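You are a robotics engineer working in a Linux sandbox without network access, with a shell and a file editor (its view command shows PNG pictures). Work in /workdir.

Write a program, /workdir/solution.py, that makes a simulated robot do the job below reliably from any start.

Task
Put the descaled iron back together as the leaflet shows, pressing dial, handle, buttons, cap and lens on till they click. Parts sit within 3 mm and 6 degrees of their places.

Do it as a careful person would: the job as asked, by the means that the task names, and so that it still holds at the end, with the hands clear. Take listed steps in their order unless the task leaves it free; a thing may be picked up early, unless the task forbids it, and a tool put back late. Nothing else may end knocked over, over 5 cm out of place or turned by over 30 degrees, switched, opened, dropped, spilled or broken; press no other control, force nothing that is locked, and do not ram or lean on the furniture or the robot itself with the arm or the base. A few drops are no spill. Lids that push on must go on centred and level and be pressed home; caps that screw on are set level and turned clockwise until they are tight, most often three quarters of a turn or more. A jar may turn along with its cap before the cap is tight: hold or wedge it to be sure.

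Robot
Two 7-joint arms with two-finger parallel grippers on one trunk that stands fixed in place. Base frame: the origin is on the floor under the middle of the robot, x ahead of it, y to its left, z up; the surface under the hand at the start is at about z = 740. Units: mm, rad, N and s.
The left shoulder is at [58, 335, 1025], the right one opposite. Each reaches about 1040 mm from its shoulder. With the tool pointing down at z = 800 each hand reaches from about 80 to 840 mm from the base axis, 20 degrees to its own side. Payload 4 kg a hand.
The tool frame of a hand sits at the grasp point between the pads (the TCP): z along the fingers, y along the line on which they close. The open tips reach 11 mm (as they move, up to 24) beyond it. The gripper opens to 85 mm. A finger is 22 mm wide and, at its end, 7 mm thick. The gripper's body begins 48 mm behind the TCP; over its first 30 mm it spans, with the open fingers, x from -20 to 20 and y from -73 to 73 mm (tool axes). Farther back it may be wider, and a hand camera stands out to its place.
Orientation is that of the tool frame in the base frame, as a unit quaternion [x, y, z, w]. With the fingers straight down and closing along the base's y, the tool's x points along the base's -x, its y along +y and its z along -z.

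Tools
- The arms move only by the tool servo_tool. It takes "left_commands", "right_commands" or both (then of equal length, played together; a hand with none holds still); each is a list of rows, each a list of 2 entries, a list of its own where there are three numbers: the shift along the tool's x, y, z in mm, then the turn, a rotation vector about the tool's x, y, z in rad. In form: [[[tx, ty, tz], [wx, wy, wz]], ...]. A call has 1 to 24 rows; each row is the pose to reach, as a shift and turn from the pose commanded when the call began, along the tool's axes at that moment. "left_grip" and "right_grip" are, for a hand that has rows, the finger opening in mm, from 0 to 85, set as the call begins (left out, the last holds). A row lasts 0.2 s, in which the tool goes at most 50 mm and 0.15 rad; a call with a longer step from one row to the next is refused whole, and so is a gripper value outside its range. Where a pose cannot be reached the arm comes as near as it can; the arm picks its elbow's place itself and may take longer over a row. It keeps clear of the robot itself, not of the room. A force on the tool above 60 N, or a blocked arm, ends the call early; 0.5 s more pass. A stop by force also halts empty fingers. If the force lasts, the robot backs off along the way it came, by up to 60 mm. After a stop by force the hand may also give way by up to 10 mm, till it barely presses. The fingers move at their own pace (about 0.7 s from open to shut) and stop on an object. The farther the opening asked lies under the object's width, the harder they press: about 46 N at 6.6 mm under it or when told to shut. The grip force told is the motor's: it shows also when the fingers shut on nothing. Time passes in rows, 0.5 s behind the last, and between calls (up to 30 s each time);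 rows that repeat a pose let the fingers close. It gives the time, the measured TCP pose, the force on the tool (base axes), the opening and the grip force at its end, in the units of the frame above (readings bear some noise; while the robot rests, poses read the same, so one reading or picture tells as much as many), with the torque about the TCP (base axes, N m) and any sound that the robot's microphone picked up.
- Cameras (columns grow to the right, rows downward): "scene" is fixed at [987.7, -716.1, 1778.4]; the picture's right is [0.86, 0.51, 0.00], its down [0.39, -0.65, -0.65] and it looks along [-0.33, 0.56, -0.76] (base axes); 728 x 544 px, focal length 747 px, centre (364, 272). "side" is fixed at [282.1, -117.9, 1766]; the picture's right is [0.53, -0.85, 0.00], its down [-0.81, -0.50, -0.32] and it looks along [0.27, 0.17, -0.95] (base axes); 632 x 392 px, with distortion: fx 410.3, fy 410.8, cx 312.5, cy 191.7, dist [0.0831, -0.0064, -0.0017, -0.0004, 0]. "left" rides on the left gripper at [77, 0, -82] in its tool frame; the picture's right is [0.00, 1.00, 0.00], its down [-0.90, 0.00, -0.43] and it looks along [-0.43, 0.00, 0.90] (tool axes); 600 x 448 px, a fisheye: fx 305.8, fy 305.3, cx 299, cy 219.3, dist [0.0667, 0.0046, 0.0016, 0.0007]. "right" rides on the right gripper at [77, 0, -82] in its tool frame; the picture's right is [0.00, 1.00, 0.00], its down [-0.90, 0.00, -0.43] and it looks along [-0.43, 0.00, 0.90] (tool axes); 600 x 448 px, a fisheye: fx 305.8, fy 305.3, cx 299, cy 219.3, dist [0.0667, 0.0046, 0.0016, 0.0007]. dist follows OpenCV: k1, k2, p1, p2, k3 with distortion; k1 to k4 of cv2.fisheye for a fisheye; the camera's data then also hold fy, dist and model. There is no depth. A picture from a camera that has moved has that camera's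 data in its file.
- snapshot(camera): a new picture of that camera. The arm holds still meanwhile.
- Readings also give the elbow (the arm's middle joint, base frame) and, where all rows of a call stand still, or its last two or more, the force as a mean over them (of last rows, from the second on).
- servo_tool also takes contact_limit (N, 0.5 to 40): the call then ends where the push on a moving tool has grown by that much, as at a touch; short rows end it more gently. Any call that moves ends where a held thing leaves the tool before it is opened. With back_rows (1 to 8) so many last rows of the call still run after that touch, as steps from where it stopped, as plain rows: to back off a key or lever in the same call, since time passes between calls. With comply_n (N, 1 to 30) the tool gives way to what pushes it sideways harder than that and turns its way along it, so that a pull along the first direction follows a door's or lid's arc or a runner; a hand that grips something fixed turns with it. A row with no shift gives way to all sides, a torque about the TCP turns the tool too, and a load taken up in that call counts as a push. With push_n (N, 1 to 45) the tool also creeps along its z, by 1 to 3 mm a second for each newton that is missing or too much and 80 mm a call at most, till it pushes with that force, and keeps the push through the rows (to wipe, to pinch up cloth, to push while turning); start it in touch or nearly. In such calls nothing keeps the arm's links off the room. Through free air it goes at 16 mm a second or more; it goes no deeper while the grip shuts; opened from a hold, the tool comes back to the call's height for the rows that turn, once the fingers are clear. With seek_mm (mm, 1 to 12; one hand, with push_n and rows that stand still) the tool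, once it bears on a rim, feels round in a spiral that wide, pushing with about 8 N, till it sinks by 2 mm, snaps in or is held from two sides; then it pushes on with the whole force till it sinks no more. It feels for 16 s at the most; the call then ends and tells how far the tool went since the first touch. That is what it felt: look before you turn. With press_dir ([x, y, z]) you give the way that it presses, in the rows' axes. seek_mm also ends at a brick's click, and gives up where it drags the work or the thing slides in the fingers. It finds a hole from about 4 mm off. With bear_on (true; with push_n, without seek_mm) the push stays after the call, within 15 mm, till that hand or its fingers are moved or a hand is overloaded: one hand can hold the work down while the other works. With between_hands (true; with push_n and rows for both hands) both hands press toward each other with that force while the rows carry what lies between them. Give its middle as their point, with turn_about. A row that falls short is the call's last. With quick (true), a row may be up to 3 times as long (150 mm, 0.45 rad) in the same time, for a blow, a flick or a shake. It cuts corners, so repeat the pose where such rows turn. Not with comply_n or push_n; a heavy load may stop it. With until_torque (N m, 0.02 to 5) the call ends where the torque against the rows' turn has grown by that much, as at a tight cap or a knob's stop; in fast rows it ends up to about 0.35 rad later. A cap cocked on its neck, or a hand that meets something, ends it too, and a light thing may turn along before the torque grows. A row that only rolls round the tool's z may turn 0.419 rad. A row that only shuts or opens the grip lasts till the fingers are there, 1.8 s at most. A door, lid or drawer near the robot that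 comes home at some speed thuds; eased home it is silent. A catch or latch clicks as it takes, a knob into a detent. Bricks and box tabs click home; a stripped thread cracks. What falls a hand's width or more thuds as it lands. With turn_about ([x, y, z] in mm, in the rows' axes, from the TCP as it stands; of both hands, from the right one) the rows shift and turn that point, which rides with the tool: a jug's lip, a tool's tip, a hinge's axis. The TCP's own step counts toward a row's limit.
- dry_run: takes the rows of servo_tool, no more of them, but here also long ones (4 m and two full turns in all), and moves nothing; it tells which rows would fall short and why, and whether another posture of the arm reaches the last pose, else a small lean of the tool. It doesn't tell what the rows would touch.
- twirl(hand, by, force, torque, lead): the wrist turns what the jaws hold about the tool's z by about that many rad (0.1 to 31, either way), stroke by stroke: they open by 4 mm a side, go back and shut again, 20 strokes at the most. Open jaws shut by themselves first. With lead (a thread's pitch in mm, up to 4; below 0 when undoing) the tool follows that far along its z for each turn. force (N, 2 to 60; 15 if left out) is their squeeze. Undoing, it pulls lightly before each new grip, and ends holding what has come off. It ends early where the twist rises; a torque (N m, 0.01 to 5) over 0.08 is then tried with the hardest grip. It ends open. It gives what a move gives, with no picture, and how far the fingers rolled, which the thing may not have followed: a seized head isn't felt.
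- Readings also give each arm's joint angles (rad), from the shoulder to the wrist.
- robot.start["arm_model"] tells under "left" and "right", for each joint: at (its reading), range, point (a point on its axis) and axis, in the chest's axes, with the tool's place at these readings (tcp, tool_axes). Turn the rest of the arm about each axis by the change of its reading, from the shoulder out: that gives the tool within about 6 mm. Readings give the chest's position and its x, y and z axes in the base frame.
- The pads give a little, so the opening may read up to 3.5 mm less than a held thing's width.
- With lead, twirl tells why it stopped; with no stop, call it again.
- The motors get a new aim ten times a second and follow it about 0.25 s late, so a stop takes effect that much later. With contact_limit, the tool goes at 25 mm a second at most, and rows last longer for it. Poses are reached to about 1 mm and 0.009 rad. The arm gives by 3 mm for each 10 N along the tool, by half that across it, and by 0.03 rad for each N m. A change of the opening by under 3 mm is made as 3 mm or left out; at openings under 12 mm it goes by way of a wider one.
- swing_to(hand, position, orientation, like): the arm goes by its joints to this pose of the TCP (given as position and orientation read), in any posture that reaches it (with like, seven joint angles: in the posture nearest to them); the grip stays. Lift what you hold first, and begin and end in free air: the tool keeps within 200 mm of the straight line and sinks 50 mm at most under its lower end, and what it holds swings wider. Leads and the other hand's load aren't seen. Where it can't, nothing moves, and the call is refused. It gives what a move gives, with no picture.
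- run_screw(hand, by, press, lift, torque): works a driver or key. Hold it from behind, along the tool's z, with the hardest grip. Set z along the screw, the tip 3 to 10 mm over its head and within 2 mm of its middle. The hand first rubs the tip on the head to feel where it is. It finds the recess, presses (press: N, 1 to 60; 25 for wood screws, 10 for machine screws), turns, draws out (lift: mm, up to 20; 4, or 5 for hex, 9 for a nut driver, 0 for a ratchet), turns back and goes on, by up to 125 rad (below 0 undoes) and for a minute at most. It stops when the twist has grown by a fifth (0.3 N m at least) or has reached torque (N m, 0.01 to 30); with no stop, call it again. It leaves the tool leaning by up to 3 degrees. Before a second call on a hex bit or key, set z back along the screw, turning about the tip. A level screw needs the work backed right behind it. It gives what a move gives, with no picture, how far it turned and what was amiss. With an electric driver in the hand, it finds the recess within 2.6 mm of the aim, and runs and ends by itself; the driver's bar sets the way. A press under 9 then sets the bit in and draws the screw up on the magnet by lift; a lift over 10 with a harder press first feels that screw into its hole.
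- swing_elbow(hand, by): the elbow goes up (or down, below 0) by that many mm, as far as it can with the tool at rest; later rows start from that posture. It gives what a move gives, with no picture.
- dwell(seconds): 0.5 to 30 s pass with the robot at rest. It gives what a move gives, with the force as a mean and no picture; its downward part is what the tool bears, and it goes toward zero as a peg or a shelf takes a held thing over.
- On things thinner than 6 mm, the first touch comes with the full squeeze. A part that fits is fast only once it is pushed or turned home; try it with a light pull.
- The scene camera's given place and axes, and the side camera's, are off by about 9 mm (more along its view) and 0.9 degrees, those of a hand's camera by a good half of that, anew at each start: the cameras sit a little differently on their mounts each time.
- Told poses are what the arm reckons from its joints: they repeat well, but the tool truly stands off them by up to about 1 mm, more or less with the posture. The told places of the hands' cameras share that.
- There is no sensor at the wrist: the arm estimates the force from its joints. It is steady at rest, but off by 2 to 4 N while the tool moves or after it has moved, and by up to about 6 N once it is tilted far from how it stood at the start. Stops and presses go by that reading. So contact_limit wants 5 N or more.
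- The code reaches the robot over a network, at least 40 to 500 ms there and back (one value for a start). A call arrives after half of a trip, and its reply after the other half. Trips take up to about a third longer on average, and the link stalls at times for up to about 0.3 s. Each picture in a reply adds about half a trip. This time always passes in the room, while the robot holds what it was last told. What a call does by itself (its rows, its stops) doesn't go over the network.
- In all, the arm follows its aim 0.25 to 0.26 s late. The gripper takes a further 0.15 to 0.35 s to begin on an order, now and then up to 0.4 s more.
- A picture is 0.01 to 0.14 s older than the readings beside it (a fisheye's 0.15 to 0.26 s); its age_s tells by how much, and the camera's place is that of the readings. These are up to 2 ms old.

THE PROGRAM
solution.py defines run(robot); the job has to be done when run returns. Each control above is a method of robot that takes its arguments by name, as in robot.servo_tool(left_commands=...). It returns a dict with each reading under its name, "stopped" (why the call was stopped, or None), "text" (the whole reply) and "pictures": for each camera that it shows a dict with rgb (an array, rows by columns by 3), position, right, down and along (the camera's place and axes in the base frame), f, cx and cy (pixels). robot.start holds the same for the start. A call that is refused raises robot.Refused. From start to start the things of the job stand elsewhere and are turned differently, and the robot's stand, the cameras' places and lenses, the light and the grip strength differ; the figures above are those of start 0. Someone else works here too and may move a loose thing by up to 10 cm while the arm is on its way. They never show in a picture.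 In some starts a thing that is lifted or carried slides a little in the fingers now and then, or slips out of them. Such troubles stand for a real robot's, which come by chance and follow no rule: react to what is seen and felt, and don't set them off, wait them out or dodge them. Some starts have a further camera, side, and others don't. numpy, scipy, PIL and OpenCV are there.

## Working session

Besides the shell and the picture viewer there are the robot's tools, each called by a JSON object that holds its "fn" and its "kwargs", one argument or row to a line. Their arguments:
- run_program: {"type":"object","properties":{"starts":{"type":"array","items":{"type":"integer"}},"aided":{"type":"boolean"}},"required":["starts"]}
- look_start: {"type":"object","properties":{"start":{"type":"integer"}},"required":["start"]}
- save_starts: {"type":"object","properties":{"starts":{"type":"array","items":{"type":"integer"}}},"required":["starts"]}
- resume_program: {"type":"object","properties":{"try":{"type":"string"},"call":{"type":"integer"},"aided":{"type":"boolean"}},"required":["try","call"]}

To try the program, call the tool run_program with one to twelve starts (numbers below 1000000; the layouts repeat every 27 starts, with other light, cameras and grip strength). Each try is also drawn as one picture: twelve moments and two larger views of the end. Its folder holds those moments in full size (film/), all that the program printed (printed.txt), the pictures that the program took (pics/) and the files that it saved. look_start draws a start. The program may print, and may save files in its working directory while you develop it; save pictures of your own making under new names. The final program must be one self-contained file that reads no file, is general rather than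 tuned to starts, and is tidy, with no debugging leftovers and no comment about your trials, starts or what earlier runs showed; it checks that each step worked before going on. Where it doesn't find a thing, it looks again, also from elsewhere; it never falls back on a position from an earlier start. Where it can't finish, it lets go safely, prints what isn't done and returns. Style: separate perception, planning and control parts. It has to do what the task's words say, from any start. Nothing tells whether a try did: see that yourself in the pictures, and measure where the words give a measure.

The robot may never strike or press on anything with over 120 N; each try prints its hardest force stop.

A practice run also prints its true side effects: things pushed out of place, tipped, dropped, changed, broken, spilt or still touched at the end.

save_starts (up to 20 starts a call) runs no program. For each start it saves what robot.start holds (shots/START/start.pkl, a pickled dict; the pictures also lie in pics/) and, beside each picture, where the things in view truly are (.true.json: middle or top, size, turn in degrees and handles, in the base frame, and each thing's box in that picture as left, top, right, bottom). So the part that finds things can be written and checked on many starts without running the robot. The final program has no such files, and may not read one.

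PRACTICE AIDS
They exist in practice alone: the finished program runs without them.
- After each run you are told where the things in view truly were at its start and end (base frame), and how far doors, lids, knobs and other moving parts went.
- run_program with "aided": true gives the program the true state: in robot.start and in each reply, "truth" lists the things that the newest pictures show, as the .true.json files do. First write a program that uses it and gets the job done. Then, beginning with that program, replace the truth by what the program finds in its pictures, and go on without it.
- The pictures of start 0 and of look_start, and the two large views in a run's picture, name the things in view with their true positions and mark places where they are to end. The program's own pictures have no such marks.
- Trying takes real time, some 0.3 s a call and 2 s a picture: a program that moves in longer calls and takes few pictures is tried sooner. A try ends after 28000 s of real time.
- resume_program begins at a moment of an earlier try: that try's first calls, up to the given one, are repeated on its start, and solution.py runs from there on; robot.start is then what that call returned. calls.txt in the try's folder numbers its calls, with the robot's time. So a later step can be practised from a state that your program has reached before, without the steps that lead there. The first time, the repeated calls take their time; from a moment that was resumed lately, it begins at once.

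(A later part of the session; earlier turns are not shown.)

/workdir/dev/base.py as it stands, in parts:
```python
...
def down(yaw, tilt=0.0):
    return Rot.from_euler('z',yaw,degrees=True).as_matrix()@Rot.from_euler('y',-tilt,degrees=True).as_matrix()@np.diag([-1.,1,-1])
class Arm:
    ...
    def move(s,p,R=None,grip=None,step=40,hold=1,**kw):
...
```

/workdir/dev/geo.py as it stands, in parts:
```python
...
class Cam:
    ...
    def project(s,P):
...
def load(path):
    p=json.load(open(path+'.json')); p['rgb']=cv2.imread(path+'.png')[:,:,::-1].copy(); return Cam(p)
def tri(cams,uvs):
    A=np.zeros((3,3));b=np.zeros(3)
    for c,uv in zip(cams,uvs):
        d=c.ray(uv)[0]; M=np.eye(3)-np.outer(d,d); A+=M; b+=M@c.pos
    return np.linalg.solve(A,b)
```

{"fn": "run_program", "kwargs": {
  "starts": [1],
  "aided": true
}}

```text
start 1: the program ran to its end; ended at 38 s after 29 calls; force stops 0; side effects: none; picture: runs/003_start1/film.png
truly, at the start (base frame, mm): steel iron soleplate middle [650.0, 113.0, 762.0], turned 98.0 degrees; cream thermostat middle [562.0, -108.0, 759.0], turned -128.0 degrees; red steam seal middle [496.0, -181.0, 756.0], turned -1.0 degrees; dark heat skirt middle [675.0, 339.0, 748.0], turned -21.0 degrees; teal water tank middle [728.0, -80.0, 767.0], turned 84.0 degrees; white heel rest middle [755.0, 494.0, 772.0], turned 180.0 degrees; white piston pump middle [505.0, 135.0, 777.0], turned -90.0 degrees; white piston pump middle [505.0, 85.0, 777.0], turned -90.0 degrees; green anti-scale rod middle [505.0, 34.0, 796.0], turned -90.0 degrees; yellow heat dial middle [805.0, -217.0, 747.0], turned -131.0 degrees; iron handle middle [506.0, 385.0, 755.0], turned 95.0 degrees; blue pump button middle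 [512.0, 232.0, 747.0], turned 33.0 degrees; blue pump button middle [551.0, 118.0, 747.0], turned 43.0 degrees; white filler cap middle [458.0, 159.0, 748.0], turned 25.0 degrees; orange pilot lens middle [564.0, -240.0, 747.0], turned 150.0 degrees; wooden parts rack middle [505.0, 110.0, 760.0], turned -90.0 degrees
truly, at the end (base frame, mm): steel iron soleplate middle [650.0, 113.0, 762.0], turned 98.0 degrees; cream thermostat middle [562.0, -108.0, 759.0], turned -128.0 degrees; red steam seal middle [496.0, -181.0, 756.0], turned -1.0 degrees; dark heat skirt middle [675.0, 339.0, 748.0], turned -21.0 degrees; teal water tank middle [728.0, -80.0, 767.0], turned 84.0 degrees; white heel rest middle [755.0, 494.0, 772.0], turned 180.0 degrees; white piston pump middle [505.0, 135.0, 777.0], turned -90.0 degrees; white piston pump middle [505.0, 85.0, 777.0], turned -90.0 degrees; green anti-scale rod middle [505.0, 34.0, 796.0], turned -90.0 degrees; yellow heat dial middle [805.0, -217.0, 747.0], turned -131.0 degrees; iron handle middle [506.0, 385.0, 755.0], turned 95.0 degrees; blue pump button middle [512.0, 232.0, 747.0], turned 33.0 degrees; blue pump button middle [551.0, 118.0, 747.0], turned 43.0 degrees; white filler cap middle [458.0, 159.0, 748.0], turned 25.0 degrees; orange pilot lens middle [564.0, -240.0, 747.0], turned 150.0 degrees; wooden parts rack middle [505.0, 110.0, 760.0], turned -90.0 degrees
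clock: 3.1
left_position: [490.3, 234.7, 1060.6]
left_orientation: [0.001, 1.0, 0.0, 0.0]
left_contact_force: [-0.2, -0.2, 0.6]
left_wrist_torque: [0.05, -0.03, -0.03]
left_width: 85.1
left_gripper_force: 0.0
left_joint angles: [-0.265, 0.403, -0.73, 1.412, 0.267, 1.426, 2.683]
left_elbow: [214.1, 378.9, 1413.0]
right_position: [449.8, -400.3, 1050.0]
right_orientation: [0.0, 1.0, 0.001, 0.0]
right_contact_force: [-0.7, 1.3, 1.3]
right_wrist_torque: [-0.18, -0.1, -0.07]
right_width: 85.1
right_gripper_force: 0.0
right_joint angles: [-0.822, 0.33, -0.874, 1.574, 0.255, 1.358, 3.061]
right_elbow: [144.0, -431.9, 1425.0]
right joints allow a turn about the tool's z of: [6.283, -0.873]
chest position: [0.0, -0.0, 1024.7]
chest axes: [[1.0, 0.0, 0.0], [0.0, 1.0, 0.0], [0.0, 0.0, 1.0]]
dict_keys(['stopped', 'text', 'clock', 'left_position', 'left_orientation', 'left_contact_force', 'left_wrist_torque', 'left_width', 'left_gripper_force', 'left_joint angles', 'left_elbow', 'right_position', 'right_orientation', 'right_contact_force', 'right_wrist_torque', 'right_width', 'right_gripper_force', 'right_joint angles', 'right_elbow', "right joints allow a turn about the tool's z of", 'chest position', 'chest axes', 'truth', 'pictures']) dict_keys([])
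[808.9, 320.4, 999.6] [ 809.4  320.  1000. ]
[803.1, 220.6, 1000.3] [ 802.9  220.  1000. ]
[796.6, 120.7, 1000.1] [ 796.4  120.  1000. ]
[790.8, 30.3, 999.8] [ 790.6   30.  1000. ]
[779.5, 320.4, 930.2] [779.4 320.  930. ]
[772.7, 220.4, 930.0] [772.9 220.  930. ]
[766.9, 120.4, 929.9] [766.4 120.  930. ]
[760.7, 30.4, 930.4] [760.6  30.  930. ]
[738.8, 320.8, 860.0] [739.4 320.  860. ]
[733.1, 220.4, 860.0] [732.9 220.  860. ]
[726.7, 120.4, 859.8] [726.4 120.  860. ]
[720.7, 29.8, 859.7] [720.6  30.  860. ]
taken
dict_keys(['stopped', 'text', 'taken', 'truth', 'pictures'])
```

```bash
cd /workdir; ls runs/003_start1 runs/003_start1/pics | head -70; cat runs/003_start1/calls.txt | head; python3 -c "
import cv2,numpy as np,glob
fs=sorted(glob.glob('runs/003_start1/pics/*left.png'))[-12:]
ims=[cv2.imread(f)[::-1,::-1] for f in fs]
cv2.imwrite('v/a.png',np.vstack([np.hstack(ims[i:i+3]) for i in (0,4,8)]))"
```

```text
runs/003_start1:
calls.txt
film
film.png
log.pkl
pics
printed.txt
solution.py

runs/003_start1/pics:
000_left.json
000_left.png
000_right.json
000_right.png
000_scene.json
000_scene.png
000_side.json
000_side.png
004_left.json
004_left.png
006_left.json
006_left.png
008_left.json
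008_left.png
011_left.json
011_left.png
014_left.json
014_left.png
017_left.json
017_left.png
019_left.json
019_left.png
021_left.json
021_left.png
025_left.json
025_left.png
027_left.json
027_left.png
030_left.json
030_left.png
032_left.json
032_left.png
1 3.1 s servo_tool
2 5.9 s servo_tool
3 6.2 s snapshot
4 7.9 s servo_tool
5 8.2 s snapshot
6 10.1 s servo_tool
7 10.4 s snapshot
8 12.3 s servo_tool
9 12.6 s snapshot
10 14.5 s servo_tool
```

View /workdir/v/a.png

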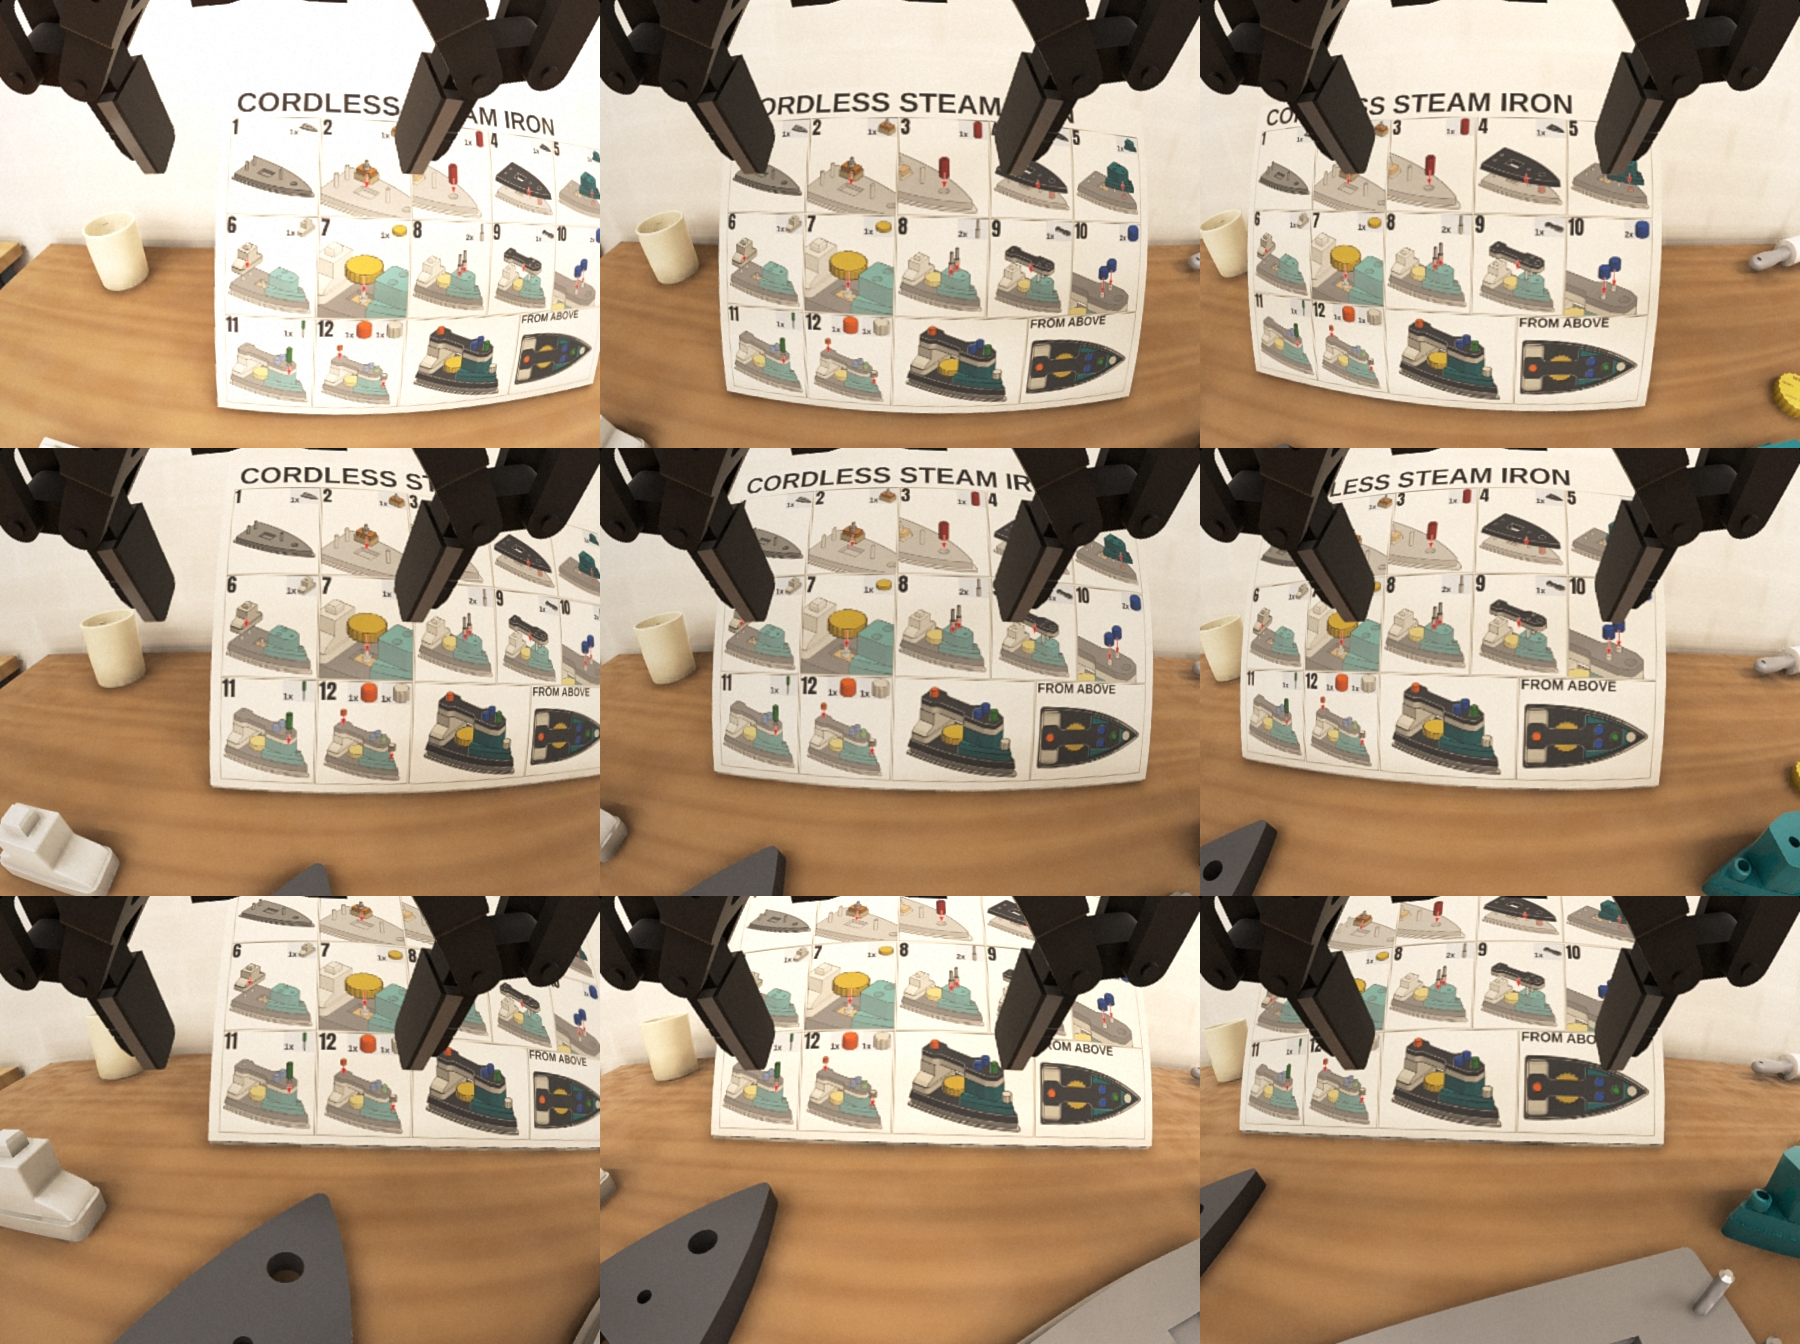

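```bash
cd /workdir; python3 -c "
import sys,glob; sys.path.insert(0,'dev')
from geo import *
fs=sorted(glob.glob('runs/003_start1/pics/*left.png'))[-12:]
C=[load(f[:-4]) for f in fs]
def f(x,y): return [599-x%600,447-y%448]
print(tri([C[1],C[5],C[9]],[f(727,394),f(715,773),f(711,1138)]))
print(tri([C[2],C[6],C[10]],[f(1645,406),f(1659,786),f(1663,1143)]))
print(tri([C[0],C[1],C[4]],[f(236,127),f(737,127),f(238,497)]))
print(tri([C[1],C[2],C[5],C[6]],[f(944,168),f(1430,166),f(944,533),f(1432,531)]))
"
cat > dev/e2.py <<'E'
def run(robot):
    L=Arm(robot,'left'); Rr=Arm(robot,'right')
    Rr.move([400,-450,1100])
    log=[]
    def shot(A,name):
        r=robot.snapshot(camera=A.hand); p=r['pictures'][A.hand]
        log.append((name,p,A.last[A.hand+'_position'],A.last[A.hand+'_orientation'],A.last[A.hand+'_joint angles']))
    T={}
    for t in robot.start['truth']: T.setdefault(t['name'],t)
    def orbit(A,name,c,ztop,yaws,tilts=(0,)):
        for yaw in yaws:
            for tilt in tilts:
                R=down(yaw,tilt)
                p=np.array([c[0],c[1],ztop+28])-Rot.from_euler('z',yaw,degrees=True).apply([25+tilt*1.2,0,0])
                p[2]=max(p[2],815)
                A.move([A.p[0],A.p[1],max(A.p[2],p[2])],hold=0)
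                r=A.move(p,R,hold=2)
                print(name,yaw,tilt,np.round(np.array(r[A.hand+'_position'])-p,1),r[A.hand+'_joint angles'])
                shot(A,name)
    for name,yaws in (('dark heat skirt',(0,90,180,270)),('white heel rest',(270,180,135,90,0)),('iron handle',(0,90,180,270)),('steel iron soleplate',(270,180,90,0))):
        t=T[name]; c=np.array(t['centre']); a=np.radians(t['yaw']); u=np.array([np.cos(a),np.sin(a),0])
        L.move([L.p[0],L.p[1],900]); L.move([c[0],c[1],900])
        for k in ((0,) if 'heel' in name else (-55,55)):
            orbit(L,name,c+u*k,t['foot_top_z'][1]+(50 if 'sole' in name else 0),yaws if k<=0 else yaws[::-1])
        if 'heel' not in name:
            for y in yaws[1:]: L.move(L.p,down(y))
    L.move([L.p[0],L.p[1],950]); L.move([500,450,1050],down(0))
    for name,yaws in (('teal water tank',(0,-90,-135,-180,-225,-270)),('cream thermostat',(-270,-180,-90,0)),('yellow heat dial',(0,-90,-180)),('red steam seal',(-180,-90,0)),('orange pilot lens',(0,-90,-180))):
        t=T[name]; c=np.array(t['centre'])
        Rr.move([Rr.p[0],Rr.p[1],900]); Rr.move([c[0],c[1],900])
        orbit(Rr,name,c,t['foot_top_z'][1],yaws)
    Rr.move([Rr.p[0],Rr.p[1],950]); Rr.move(Rr.p,down(-90)); Rr.move([450,-400,1050],down(0))
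    pickle.dump(log,open('log.pkl','wb'))
E
cat dev/base.py dev/e2.py > solution.py
```

```text
[837.78547194 396.45673456 747.01786347]
[821.56312858 -20.26149812 748.35192923]
[973.72685052 379.20221439 973.98496868]
[946.26328758 183.11930853 939.95552731]
```

{"fn": "run_program", "kwargs": {
  "starts": [1],
  "aided": true
}}

```text
start 1: the program ran to its end; ended at 287 s after 177 calls; force stops 0; side effects: none; picture: runs/004_start1/film.png
truly, at the start (base frame, mm): steel iron soleplate middle [650.0, 113.0, 762.0], turned 98.0 degrees; cream thermostat middle [562.0, -108.0, 759.0], turned -128.0 degrees; red steam seal middle [496.0, -181.0, 756.0], turned -1.0 degrees; dark heat skirt middle [675.0, 339.0, 748.0], turned -21.0 degrees; teal water tank middle [728.0, -80.0, 767.0], turned 84.0 degrees; white heel rest middle [755.0, 494.0, 772.0], turned 180.0 degrees; white piston pump middle [505.0, 135.0, 777.0], turned -90.0 degrees; white piston pump middle [505.0, 85.0, 777.0], turned -90.0 degrees; green anti-scale rod middle [505.0, 34.0, 796.0], turned -90.0 degrees; yellow heat dial middle [805.0, -217.0, 747.0], turned -131.0 degrees; iron handle middle [506.0, 385.0, 755.0], turned 95.0 degrees; blue pump button middle [512.0, 232.0, 747.0], turned 33.0 degrees; blue pump button middle [551.0, 118.0, 747.0], turned 43.0 degrees; white filler cap middle [458.0, 159.0, 748.0], turned 25.0 degrees; orange pilot lens middle [564.0, -240.0, 747.0], turned 150.0 degrees; wooden parts rack middle [505.0, 110.0, 760.0], turned -90.0 degrees
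truly, at the end (base frame, mm): steel iron soleplate middle [650.0, 113.0, 762.0], turned 98.0 degrees; cream thermostat middle [562.0, -108.0, 759.0], turned -128.0 degrees; red steam seal middle [496.0, -181.0, 756.0], turned -1.0 degrees; dark heat skirt middle [675.0, 339.0, 748.0], turned -21.0 degrees; teal water tank middle [728.0, -80.0, 767.0], turned 84.0 degrees; white heel rest middle [755.0, 494.0, 772.0], turned 180.0 degrees; white piston pump middle [505.0, 135.0, 777.0], turned -90.0 degrees; white piston pump middle [505.0, 85.0, 777.0], turned -90.0 degrees; green anti-scale rod middle [505.0, 34.0, 796.0], turned -90.0 degrees; yellow heat dial middle [805.0, -217.0, 747.0], turned -131.0 degrees; iron handle middle [506.0, 385.0, 755.0], turned 95.0 degrees; blue pump button middle [512.0, 232.0, 747.0], turned 33.0 degrees; blue pump button middle [551.0, 118.0, 747.0], turned 43.0 degrees; white filler cap middle [458.0, 159.0, 748.0], turned 25.0 degrees; orange pilot lens middle [590.0, -251.0, 747.0], turned 176.0 degrees; wooden parts rack middle [505.0, 110.0, 760.0], turned -90.0 degrees
.9] [0.25, 1.312, 1.328, 0.031, -1.318, 1.801, -2.379]
steel iron soleplate 180 0 [ 82.3 110.7  27.1] [0.257, 1.312, 1.391, 0.044, -1.379, 1.794, -2.178]
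steel iron soleplate 90 0 [109.5 134.4  26.2] [0.257, 1.314, 1.454, 0.037, -1.442, 1.787, -1.988]
steel iron soleplate 0 0 [136.2 107.2  25.8] [0.264, 1.316, 1.515, 0.045, -1.501, 1.782, -1.791]
steel iron soleplate 0 0 [153.9  -0.7  26.1] [0.26, 1.316, 1.515, 0.037, -1.497, 1.777, -1.796]
steel iron soleplate 90 0 [104.3   0.4  24.8] [0.496, 1.316, 1.623, 0.478, -1.503, 1.772, -3.063]
steel iron soleplate 180 0 [ 79.4 -24.3  24.9] [0.496, 1.316, 1.621, 0.476, -1.501, 1.772, -3.07]
steel iron soleplate 270 0 [103.7 -48.8  24.9] [0.508, 1.314, 1.621, 0.515, -1.501, 1.765, -3.056]
teal water tank 0 0 [-0.3 -0.2  0.3] [0.154, 1.278, -0.977, 0.625, 0.922, 1.492, 2.478]
teal water tank -90 0 [-0.2  0.  -0.2] [0.318, 1.365, -0.815, 0.241, 0.792, 1.606, 1.075]
teal water tank -135 0 [-7.7  1.2 -0.5] [0.374, 1.431, -0.77, 0.019, 0.766, 1.689, 0.656]
teal water tank -180 0 [-6.9  4.2 -0.7] [0.354, 1.431, -0.735, 0.019, 0.738, 1.681, -0.04]
teal water tank -225 0 [-0.2  3.  -0.3] [0.26, 1.34, -0.656, 0.278, 0.641, 1.562, -0.888]
teal water tank -270 0 [ 3.1 -2.  -1.1] [0.195, 1.253, -0.616, 0.511, 0.588, 1.45, -1.728]
cream thermostat -270 0 [ 20.9 -53.9  -3.9] [-0.086, 0.89, -0.641, 1.47, 0.602, 0.967, -1.96]
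cream thermostat -180 0 [ 11.4 -47.5  -3.1] [-0.147, 1.052, -0.96, 1.361, 0.885, 1.161, -0.581]
cream thermostat -90 0 [  4.1 -56.9  -3.4] [-0.208, 1.157, -1.227, 1.468, 1.117, 1.288, 0.771]
cream thermostat 0 0 [ 14.2 -63.7  -4. ] [-0.321, 1.267, -1.428, 1.566, 1.274, 1.422, 2.264]
yellow heat dial 0 0 [-49.7  25.4  -2. ] [-0.08, 1.501, -1.759, 0.719, 1.674, 1.731, 2.833]
yellow heat dial -90 0 [-58.4  32.3  -1.1] [0.035, 1.494, -1.775, 0.539, 1.714, 1.719, 1.326]
yellow heat dial -180 0 [-52.2  41.1  -0.3] [0.188, 1.457, -1.686, 0.098, 1.677, 1.674, 0.04]
red steam seal -180 0 [-47.9 -59.3 -58. ] [-0.532, 1.511, -1.607, 1.943, 1.527, 1.571, -1.084]
red steam seal -90 0 [-54.7 -68.3 -58.4] [-0.496, 1.543, -1.644, 2.032, 1.539, 1.614, 0.358]
red steam seal 0 0 [-45.6 -74.7 -58.8] [-0.581, 1.58, -1.684, 2.108, 1.546, 1.66, 1.936]
orange pilot lens 0 0 [-29.9 -49.8 -57.3] [-0.63, 1.553, -1.649, 1.845, 1.553, 1.62, 2.248]
orange pilot lens -90 0 [-39.2 -44.  -56.5] [-0.545, 1.52, -1.611, 1.775, 1.536, 1.583, 0.663]
orange pilot lens -180 0 [-32.3 -34.4 -55.2] [-0.553, 1.492, -1.573, 1.669, 1.513, 1.545, -0.792]
```

```bash
cd /workdir; head -32 runs/004_start1/printed.txt; python3 -c "
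import cv2,numpy as np,pickle
L=pickle.load(open('runs/004_start1/log.pkl','rb'))
print(len(L))
def sheet(idx,out):
    ims=[L[i][1]['rgb'][:,:,::-1].copy() for i in idx]
    for i,im in zip(idx,ims): cv2.putText(im,str(i),(5,25),0,0.8,(0,0,255),2)
    while len(ims)%3: ims.append(ims[0]*0)
    cv2.imwrite(out,np.vstack([np.hstack(ims[i:i+3]) for i in range(0,len(ims),3)]))
sheet([0,1,2,8,9,12,13,14,21],'v/a.png');sheet([29,30,31,32,33,34,35,36,39],'v/b.png')
"
```

```text
dark heat skirt 0 0 [-0.6  0.5  0.3] [-0.374, 0.866, -0.574, 1.464, 0.527, 0.967, 2.801]
dark heat skirt 90 0 [-0.4  0.3  0. ] [-0.098, 0.838, -0.162, 1.367, 0.147, 0.951, 1.477]
dark heat skirt 180 0 [-0.3  0.6 -0.2] [0.059, 0.881, 0.22, 1.265, -0.202, 1.016, 0.194]
dark heat skirt 270 0 [-0.8  0.5 -0.3] [0.229, 0.888, 0.616, 1.391, -0.552, 1.031, -1.075]
dark heat skirt 270 0 [ 0.1  0.2 -0.5] [0.183, 1.112, 0.607, 0.846, -0.555, 1.311, -1.297]
dark heat skirt 180 0 [-0.1  0.4  0.4] [0.108, 1.155, 0.346, 0.66, -0.325, 1.356, 0.103]
dark heat skirt 90 0 [0.2 0.3 0.2] [0.075, 1.065, 0.07, 0.841, -0.065, 1.23, 1.546]
dark heat skirt 0 0 [-0.1  0.8 -0.1] [-0.093, 1.016, -0.258, 0.988, 0.237, 1.161, 2.995]
white heel rest 270 0 [-0.5  0.8  0. ] [-0.18, 1.299, 0.709, 0.3, -0.681, 1.606, -1.197]
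white heel rest 180 0 [-11.7   9.2  -0.6] [-0.223, 1.391, 0.948, 0.026, -0.941, 1.726, -0.347]
white heel rest 135 0 [-1.   8.   0.4] [-0.171, 1.368, 0.951, 0.106, -0.941, 1.7, 0.456]
white heel rest 90 0 [ 6.  -0.6 -0.2] [-0.056, 1.278, 0.871, 0.414, -0.829, 1.58, 1.351]
white heel rest 0 0 [ -3.5 -18.6  -0.3] [-0.003, 1.145, 0.721, 0.74, -0.656, 1.403, 3.023]
iron handle 0 0 [ 128.8 -126.7   -2.7] [0.548, 0.895, 0.613, 1.382, -0.548, 1.025, 2.717]
iron handle 90 0 [ 138.7 -108.7   -1.9] [0.642, 1.059, 0.944, 1.225, -0.84, 1.239, 1.272]
iron handle 180 0 [120.8 -98.9  -1.9] [0.651, 1.155, 1.178, 1.227, -1.037, 1.365, -0.154]
iron handle 270 0 [ 111.2 -117.3   -2.1] [0.749, 1.222, 1.384, 1.389, -1.192, 1.452, -1.578]
iron handle 270 0 [  51.5 -140.9   -2.2] [0.721, 1.162, 1.422, 1.698, -1.182, 1.377, -1.251]
iron handle 180 0 [  61.1 -123.    -2.1] [0.628, 1.044, 1.176, 1.567, -1.014, 1.225, 0.143]
iron handle 90 0 [  79.3 -132.3   -2.2] [0.59, 0.899, 0.89, 1.58, -0.784, 1.038, 1.506]
iron handle 0 0 [  69.9 -150.8   -3. ] [0.367, 0.719, 0.447, 1.702, -0.403, 0.803, 2.815]
steel iron soleplate 270 0 [105.   86.5  26.9] [0.25, 1.312, 1.328, 0.031, -1.318, 1.801, -2.379]
steel iron soleplate 180 0 [ 82.3 110.7  27.1] [0.257, 1.312, 1.391, 0.044, -1.379, 1.794, -2.178]
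steel iron soleplate 90 0 [109.5 134.4  26.2] [0.257, 1.314, 1.454, 0.037, -1.442, 1.787, -1.988]
steel iron soleplate 0 0 [136.2 107.2  25.8] [0.264, 1.316, 1.515, 0.045, -1.501, 1.782, -1.791]
steel iron soleplate 0 0 [153.9  -0.7  26.1] [0.26, 1.316, 1.515, 0.037, -1.497, 1.777, -1.796]
steel iron soleplate 90 0 [104.3   0.4  24.8] [0.496, 1.316, 1.623, 0.478, -1.503, 1.772, -3.063]
steel iron soleplate 180 0 [ 79.4 -24.3  24.9] [0.496, 1.316, 1.621, 0.476, -1.501, 1.772, -3.07]
steel iron soleplate 270 0 [103.7 -48.8  24.9] [0.508, 1.314, 1.621, 0.515, -1.501, 1.765, -3.056]
teal water tank 0 0 [-0.3 -0.2  0.3] [0.154, 1.278, -0.977, 0.625, 0.922, 1.492, 2.478]
teal water tank -90 0 [-0.2  0.  -0.2] [0.318, 1.365, -0.815, 0.241, 0.792, 1.606, 1.075]
teal water tank -135 0 [-7.7  1.2 -0.5] [0.374, 1.431, -0.77, 0.019, 0.766, 1.689, 0.656]
48
```

View /workdir/v/a.png

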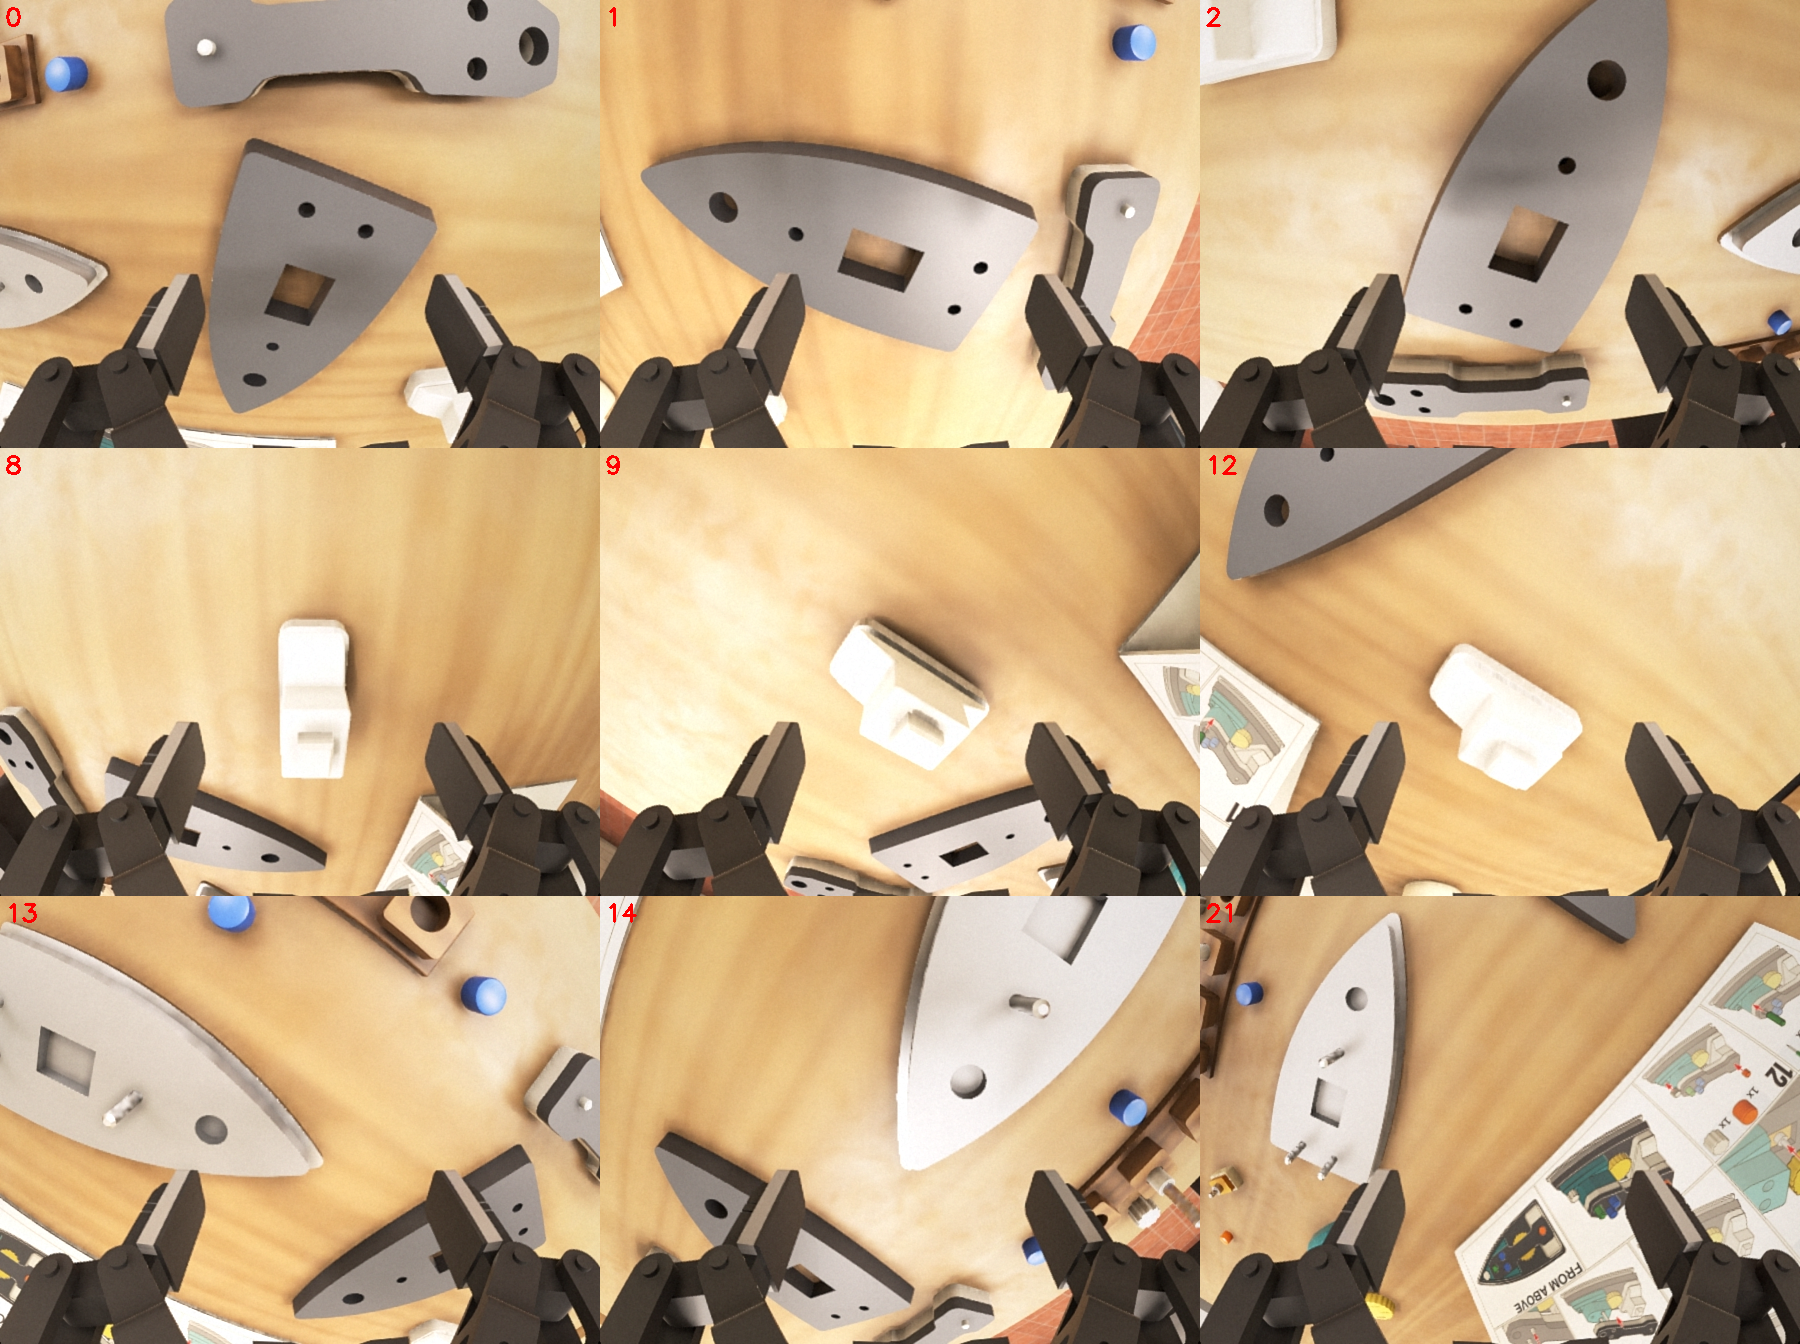

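View /workdir/v/b.png

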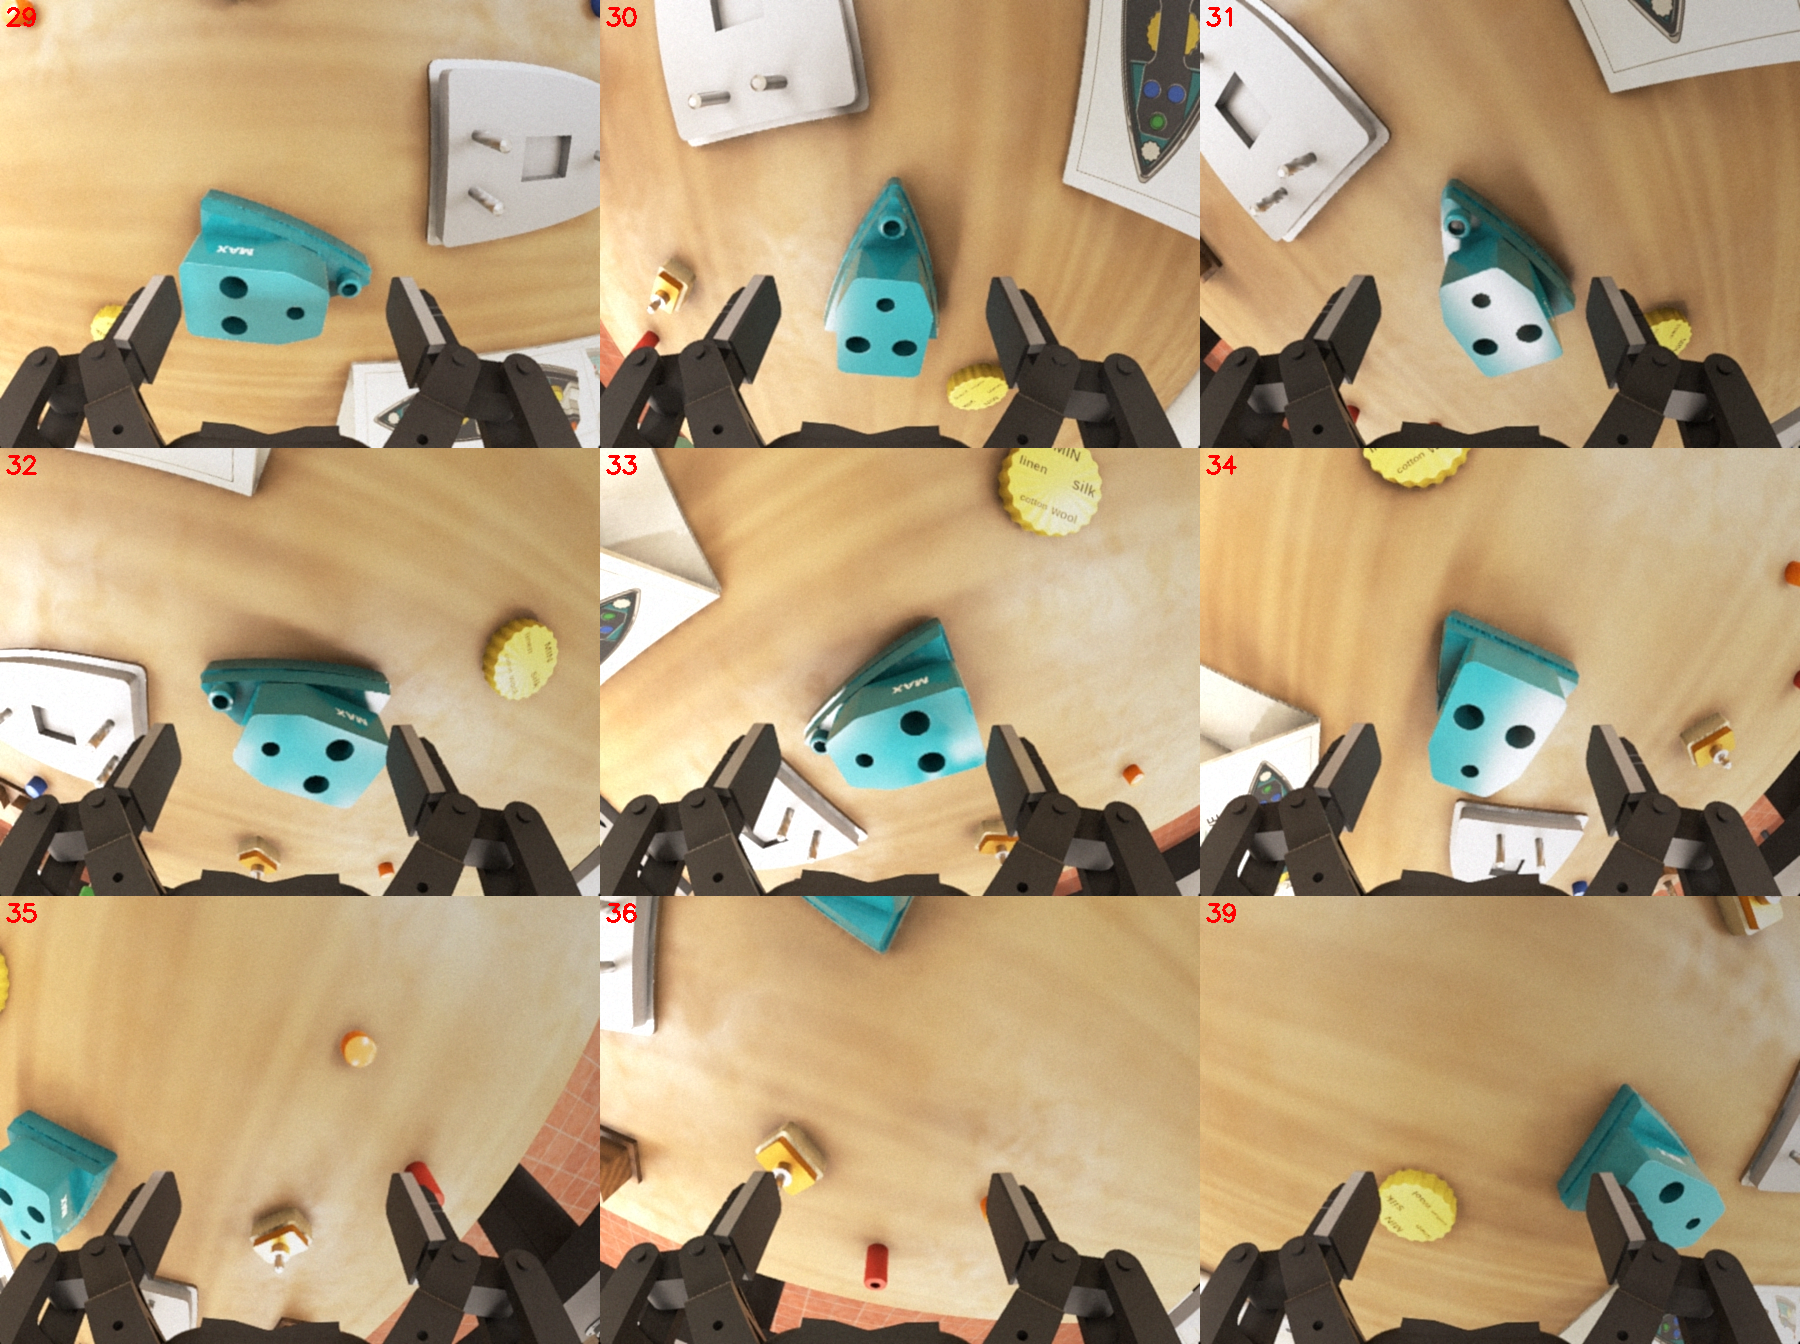

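```bash
cd /workdir; python3 -c "
import json,glob,numpy as np,pickle
for s in range(14):
    T={}
    d=json.load(open(f'shots/{s}/pics/000_scene.true.json'))
    o=[]
    for x in d['things']:
        c=np.array(x['centre'][:2]); dl=np.linalg.norm(c-[58,335]); dr=np.linalg.norm(c-[58,-335])
        n=x['name'].split()[-1]
        if n=='soleplate':
            a=np.radians(x['yaw']); u=np.array([np.cos(a),np.sin(a)])
            o.append('SOLE y%d '%x['yaw']+' '.join('%d/%d'%(np.linalg.norm(c+u*k-[58,335]),np.linalg.norm(c+u*k-[58,-335])) for k in (-90,0,90)))
        elif min(dl,dr)>660 or n in('skirt',): o.append('%s %d/%d y%d'%(n,dl,dr,x['yaw']))
    print(s,len(d['things']),'; '.join(o))
"
```

```text
0 16 SOLE y-92 629/771 659/715 698/667; skirt 607/852 y-2; tank 878/696 y159; rest 667/1031 y-117; cap 819/775 y98
1 16 SOLE y98 679/703 632/742 594/790; skirt 617/913 y-21; tank 788/716 y84; rest 714/1083 y180; dial 928/756 y-131
2 16 SOLE y102 652/709 602/747 562/793; skirt 559/978 y88; tank 772/683 y-28; rest 660/1001 y20; cap 927/871 y66
3 16 SOLE y-81 662/831 700/789 748/757; skirt 624/906 y6; dial 913/778 y-179; button 797/733 y118
4 16 SOLE y-111 605/785 601/706 611/630; skirt 527/861 y7
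5 16 SOLE y39 677/536 695/623 724/711; skirt 576/766 y-2
6 16 SOLE y-81 682/811 725/774 776/746; seal 815/869 y177; skirt 636/885 y-1; rest 846/1074 y-26; cap 975/712 y116
7 16 SOLE y-25 478/628 568/662 658/705; skirt 517/810 y7; button 863/782 y-176
8 16 SOLE y-176 726/723 651/641 580/562; skirt 547/721 y9; handle 702/942 y-176
9 16 SOLE y145 687/664 597/629 507/604; skirt 502/744 y-6; button 887/679 y52
10 16 SOLE y95 700/691 653/731 616/780; skirt 640/907 y-11; tank 835/727 y112
11 16 SOLE y-99 653/700 685/644 726/595; thermostat 1073/716 y18; skirt 640/794 y0; cap 840/718 y-85; lens 1008/762 y-91
12 16 SOLE y87 731/702 695/749 669/804; skirt 540/877 y-95; rest 719/999 y83
13 16 SOLE y-94 515/738 539/670 575/608; skirt 506/816 y0; button 678/694 y28
```

```bash
cd /workdir; cat > dev/base.py <<'E'
import numpy as np, pickle, time
from scipy.spatial.transform import Rotation as Rot
def down(yaw, tilt=0.0):
    return Rot.from_euler('z',yaw,degrees=True).as_matrix()@Rot.from_euler('y',-tilt,degrees=True).as_matrix()@np.diag([-1.,1,-1])
class Arm:
    def __init__(s,robot,hand):
        s.robot=robot; s.hand=hand; s.last=robot.start; s.sync(); s.log=[]
    def sync(s):
        s.p=np.array(s.last[s.hand+'_position'],float); s.R=Rot.from_quat(s.last[s.hand+'_orientation']).as_matrix()
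    def move(s,p,R=None,grip=None,step=40,hold=1,**kw):
        R=s.R if R is None else R; p=np.array(p,float)
        while True:
            d=s.R.T@(p-s.p); w=Rot.from_matrix(s.R.T@R).as_rotvec()
            n=max(1,int(np.ceil(max(np.linalg.norm(d)/step,np.linalg.norm(w)/0.14))))
            m=min(n,24-hold)
            rows=[[list(d*(i+1)/n),list(w*(i+1)/n)] for i in range(m)]
            if m==n: rows+=[rows[-1]]*hold
            a={s.hand+'_commands':rows}
            if grip is not None: a[s.hand+'_grip']=grip
            s.last=s.robot.servo_tool(**a,**kw); s.sync()
            if s.last['stopped']:
                print('stopped',s.last['stopped']); return s.last
            if m==n:
                if np.linalg.norm(s.p-p)>3: print('short',p,s.p,s.last['text'][-300:])
                return s.last
    def shot(s,name):
        s.robot.dwell(seconds=0.5)
        r=s.robot.snapshot(camera=s.hand); p=r['pictures'][s.hand]
        s.log.append((name,p,s.last[s.hand+'_position'],s.last[s.hand+'_orientation'],s.last[s.hand+'_joint angles'],s.hand))
E
cat > dev/e3.py <<'E'
def run(robot):
    L=Arm(robot,'left'); Rr=Arm(robot,'right')
    Rr.move([400,-450,1100])
    a=np.array([837.8,396.5,747]); b=np.array([821.5,-20.3,748]); u=(b-a)/np.linalg.norm(b-a)
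    v=np.array([973.7,379.2,974])-a; v-=u*(u@v); v/=np.linalg.norm(v); n=np.cross(u,v); n*=-np.sign(n[0])
    L.move([700,300,1000],down(30,20)); R=down(-2,55)
    L.move([800,330,1020],R)
    for k,h in enumerate((265,180,100)):
        for x in (50,130,210,290,365)[::1 if k%2==0 else -1]:
            L.move(a+u*x+v*h+n*45,R); L.shot('leaf')
    L.move(L.p+[-60,0,120]); L.move([600,250,1000],down(30))
    pickle.dump(L.log,open('log.pkl','wb'))
E
cat dev/base.py dev/e3.py > solution.py
```

```text
(no output)
```

{"fn": "run_program", "kwargs": {
  "starts": [1]
}}

```text
start 1: the program ran to its end; ended at 64 s after 50 calls; force stops 0; side effects: none; picture: runs/005_start1/film.png
truly, at the start (base frame, mm): steel iron soleplate middle [650.0, 113.0, 762.0], turned 98.0 degrees; cream thermostat middle [562.0, -108.0, 759.0], turned -128.0 degrees; red steam seal middle [496.0, -181.0, 756.0], turned -1.0 degrees; dark heat skirt middle [675.0, 339.0, 748.0], turned -21.0 degrees; teal water tank middle [728.0, -80.0, 767.0], turned 84.0 degrees; white heel rest middle [755.0, 494.0, 772.0], turned 180.0 degrees; white piston pump middle [505.0, 135.0, 777.0], turned -90.0 degrees; white piston pump middle [505.0, 85.0, 777.0], turned -90.0 degrees; green anti-scale rod middle [505.0, 34.0, 796.0], turned -90.0 degrees; yellow heat dial middle [805.0, -217.0, 747.0], turned -131.0 degrees; iron handle middle [506.0, 385.0, 755.0], turned 95.0 degrees; blue pump button middle [512.0, 232.0, 747.0], turned 33.0 degrees; blue pump button middle [551.0, 118.0, 747.0], turned 43.0 degrees; white filler cap middle [458.0, 159.0, 748.0], turned 25.0 degrees; orange pilot lens middle [564.0, -240.0, 747.0], turned 150.0 degrees; wooden parts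 rack middle [505.0, 110.0, 760.0], turned -90.0 degrees
truly, at the end (base frame, mm): steel iron soleplate middle [650.0, 113.0, 762.0], turned 98.0 degrees; cream thermostat middle [562.0, -108.0, 759.0], turned -128.0 degrees; red steam seal middle [496.0, -181.0, 756.0], turned -1.0 degrees; dark heat skirt middle [675.0, 339.0, 748.0], turned -21.0 degrees; teal water tank middle [728.0, -80.0, 767.0], turned 84.0 degrees; white heel rest middle [755.0, 494.0, 772.0], turned 180.0 degrees; white piston pump middle [505.0, 135.0, 777.0], turned -90.0 degrees; white piston pump middle [505.0, 85.0, 777.0], turned -90.0 degrees; green anti-scale rod middle [505.0, 34.0, 796.0], turned -90.0 degrees; yellow heat dial middle [805.0, -217.0, 747.0], turned -131.0 degrees; iron handle middle [506.0, 385.0, 755.0], turned 95.0 degrees; blue pump button middle [512.0, 232.0, 747.0], turned 33.0 degrees; blue pump button middle [551.0, 118.0, 747.0], turned 43.0 degrees; white filler cap middle [458.0, 159.0, 748.0], turned 25.0 degrees; orange pilot lens middle [564.0, -240.0, 747.0], turned 150.0 degrees; wooden parts rack middle [505.0, 110.0, 760.0], turned -90.0 degrees
```

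```bash
cd /workdir; cat > dev/leaf.py <<'E'
import sys; sys.path.insert(0,'dev')
from geo import *
L=pickle.load(open('runs/005_start1/log.pkl','rb'))
a=np.array([837.8,396.5,747]); b=np.array([821.5,-20.3,748]); u=(b-a)/np.linalg.norm(b-a)
v=np.array([973.7,379.2,974])-a; v-=u*(u@v); v/=np.linalg.norm(v)
def panel(i,x0,x1,h0,h1,s=5.5):
    c=Cam(L[i][1]); X,H=np.meshgrid(np.arange(x0,x1,1/s),np.arange(h1,h0,-1/s))
    uv=c.project(a+X[...,None]*u+H[...,None]*v).astype('f4')
    return cv2.remap(c.rgb[:,:,::-1],uv[...,0],uv[...,1],cv2.INTER_CUBIC)
xs=(50,130,210,290,365)
P=[panel(i,xs[i]-48,xs[i]+48,172,272) for i in range(5)]+[panel(9-i,xs[i]-48,xs[i]+48,87,187) for i in range(5)]+[panel(10+i,xs[i]-48,xs[i]+48,0,100) for i in range(2)]
cv2.imwrite('v/a.png',np.vstack([np.hstack(P[0:3]),np.hstack(P[3:6])]))
cv2.imwrite('v/b.png',np.vstack([np.hstack(P[6:9]),np.hstack(P[9:12])]))
cv2.imwrite('v/c.png',np.hstack([panel(12,170,300,0,100,6.5),panel(14,285,415,0,100,6.5)]))
E
python3 dev/leaf.py
```

```text
(no output)
```

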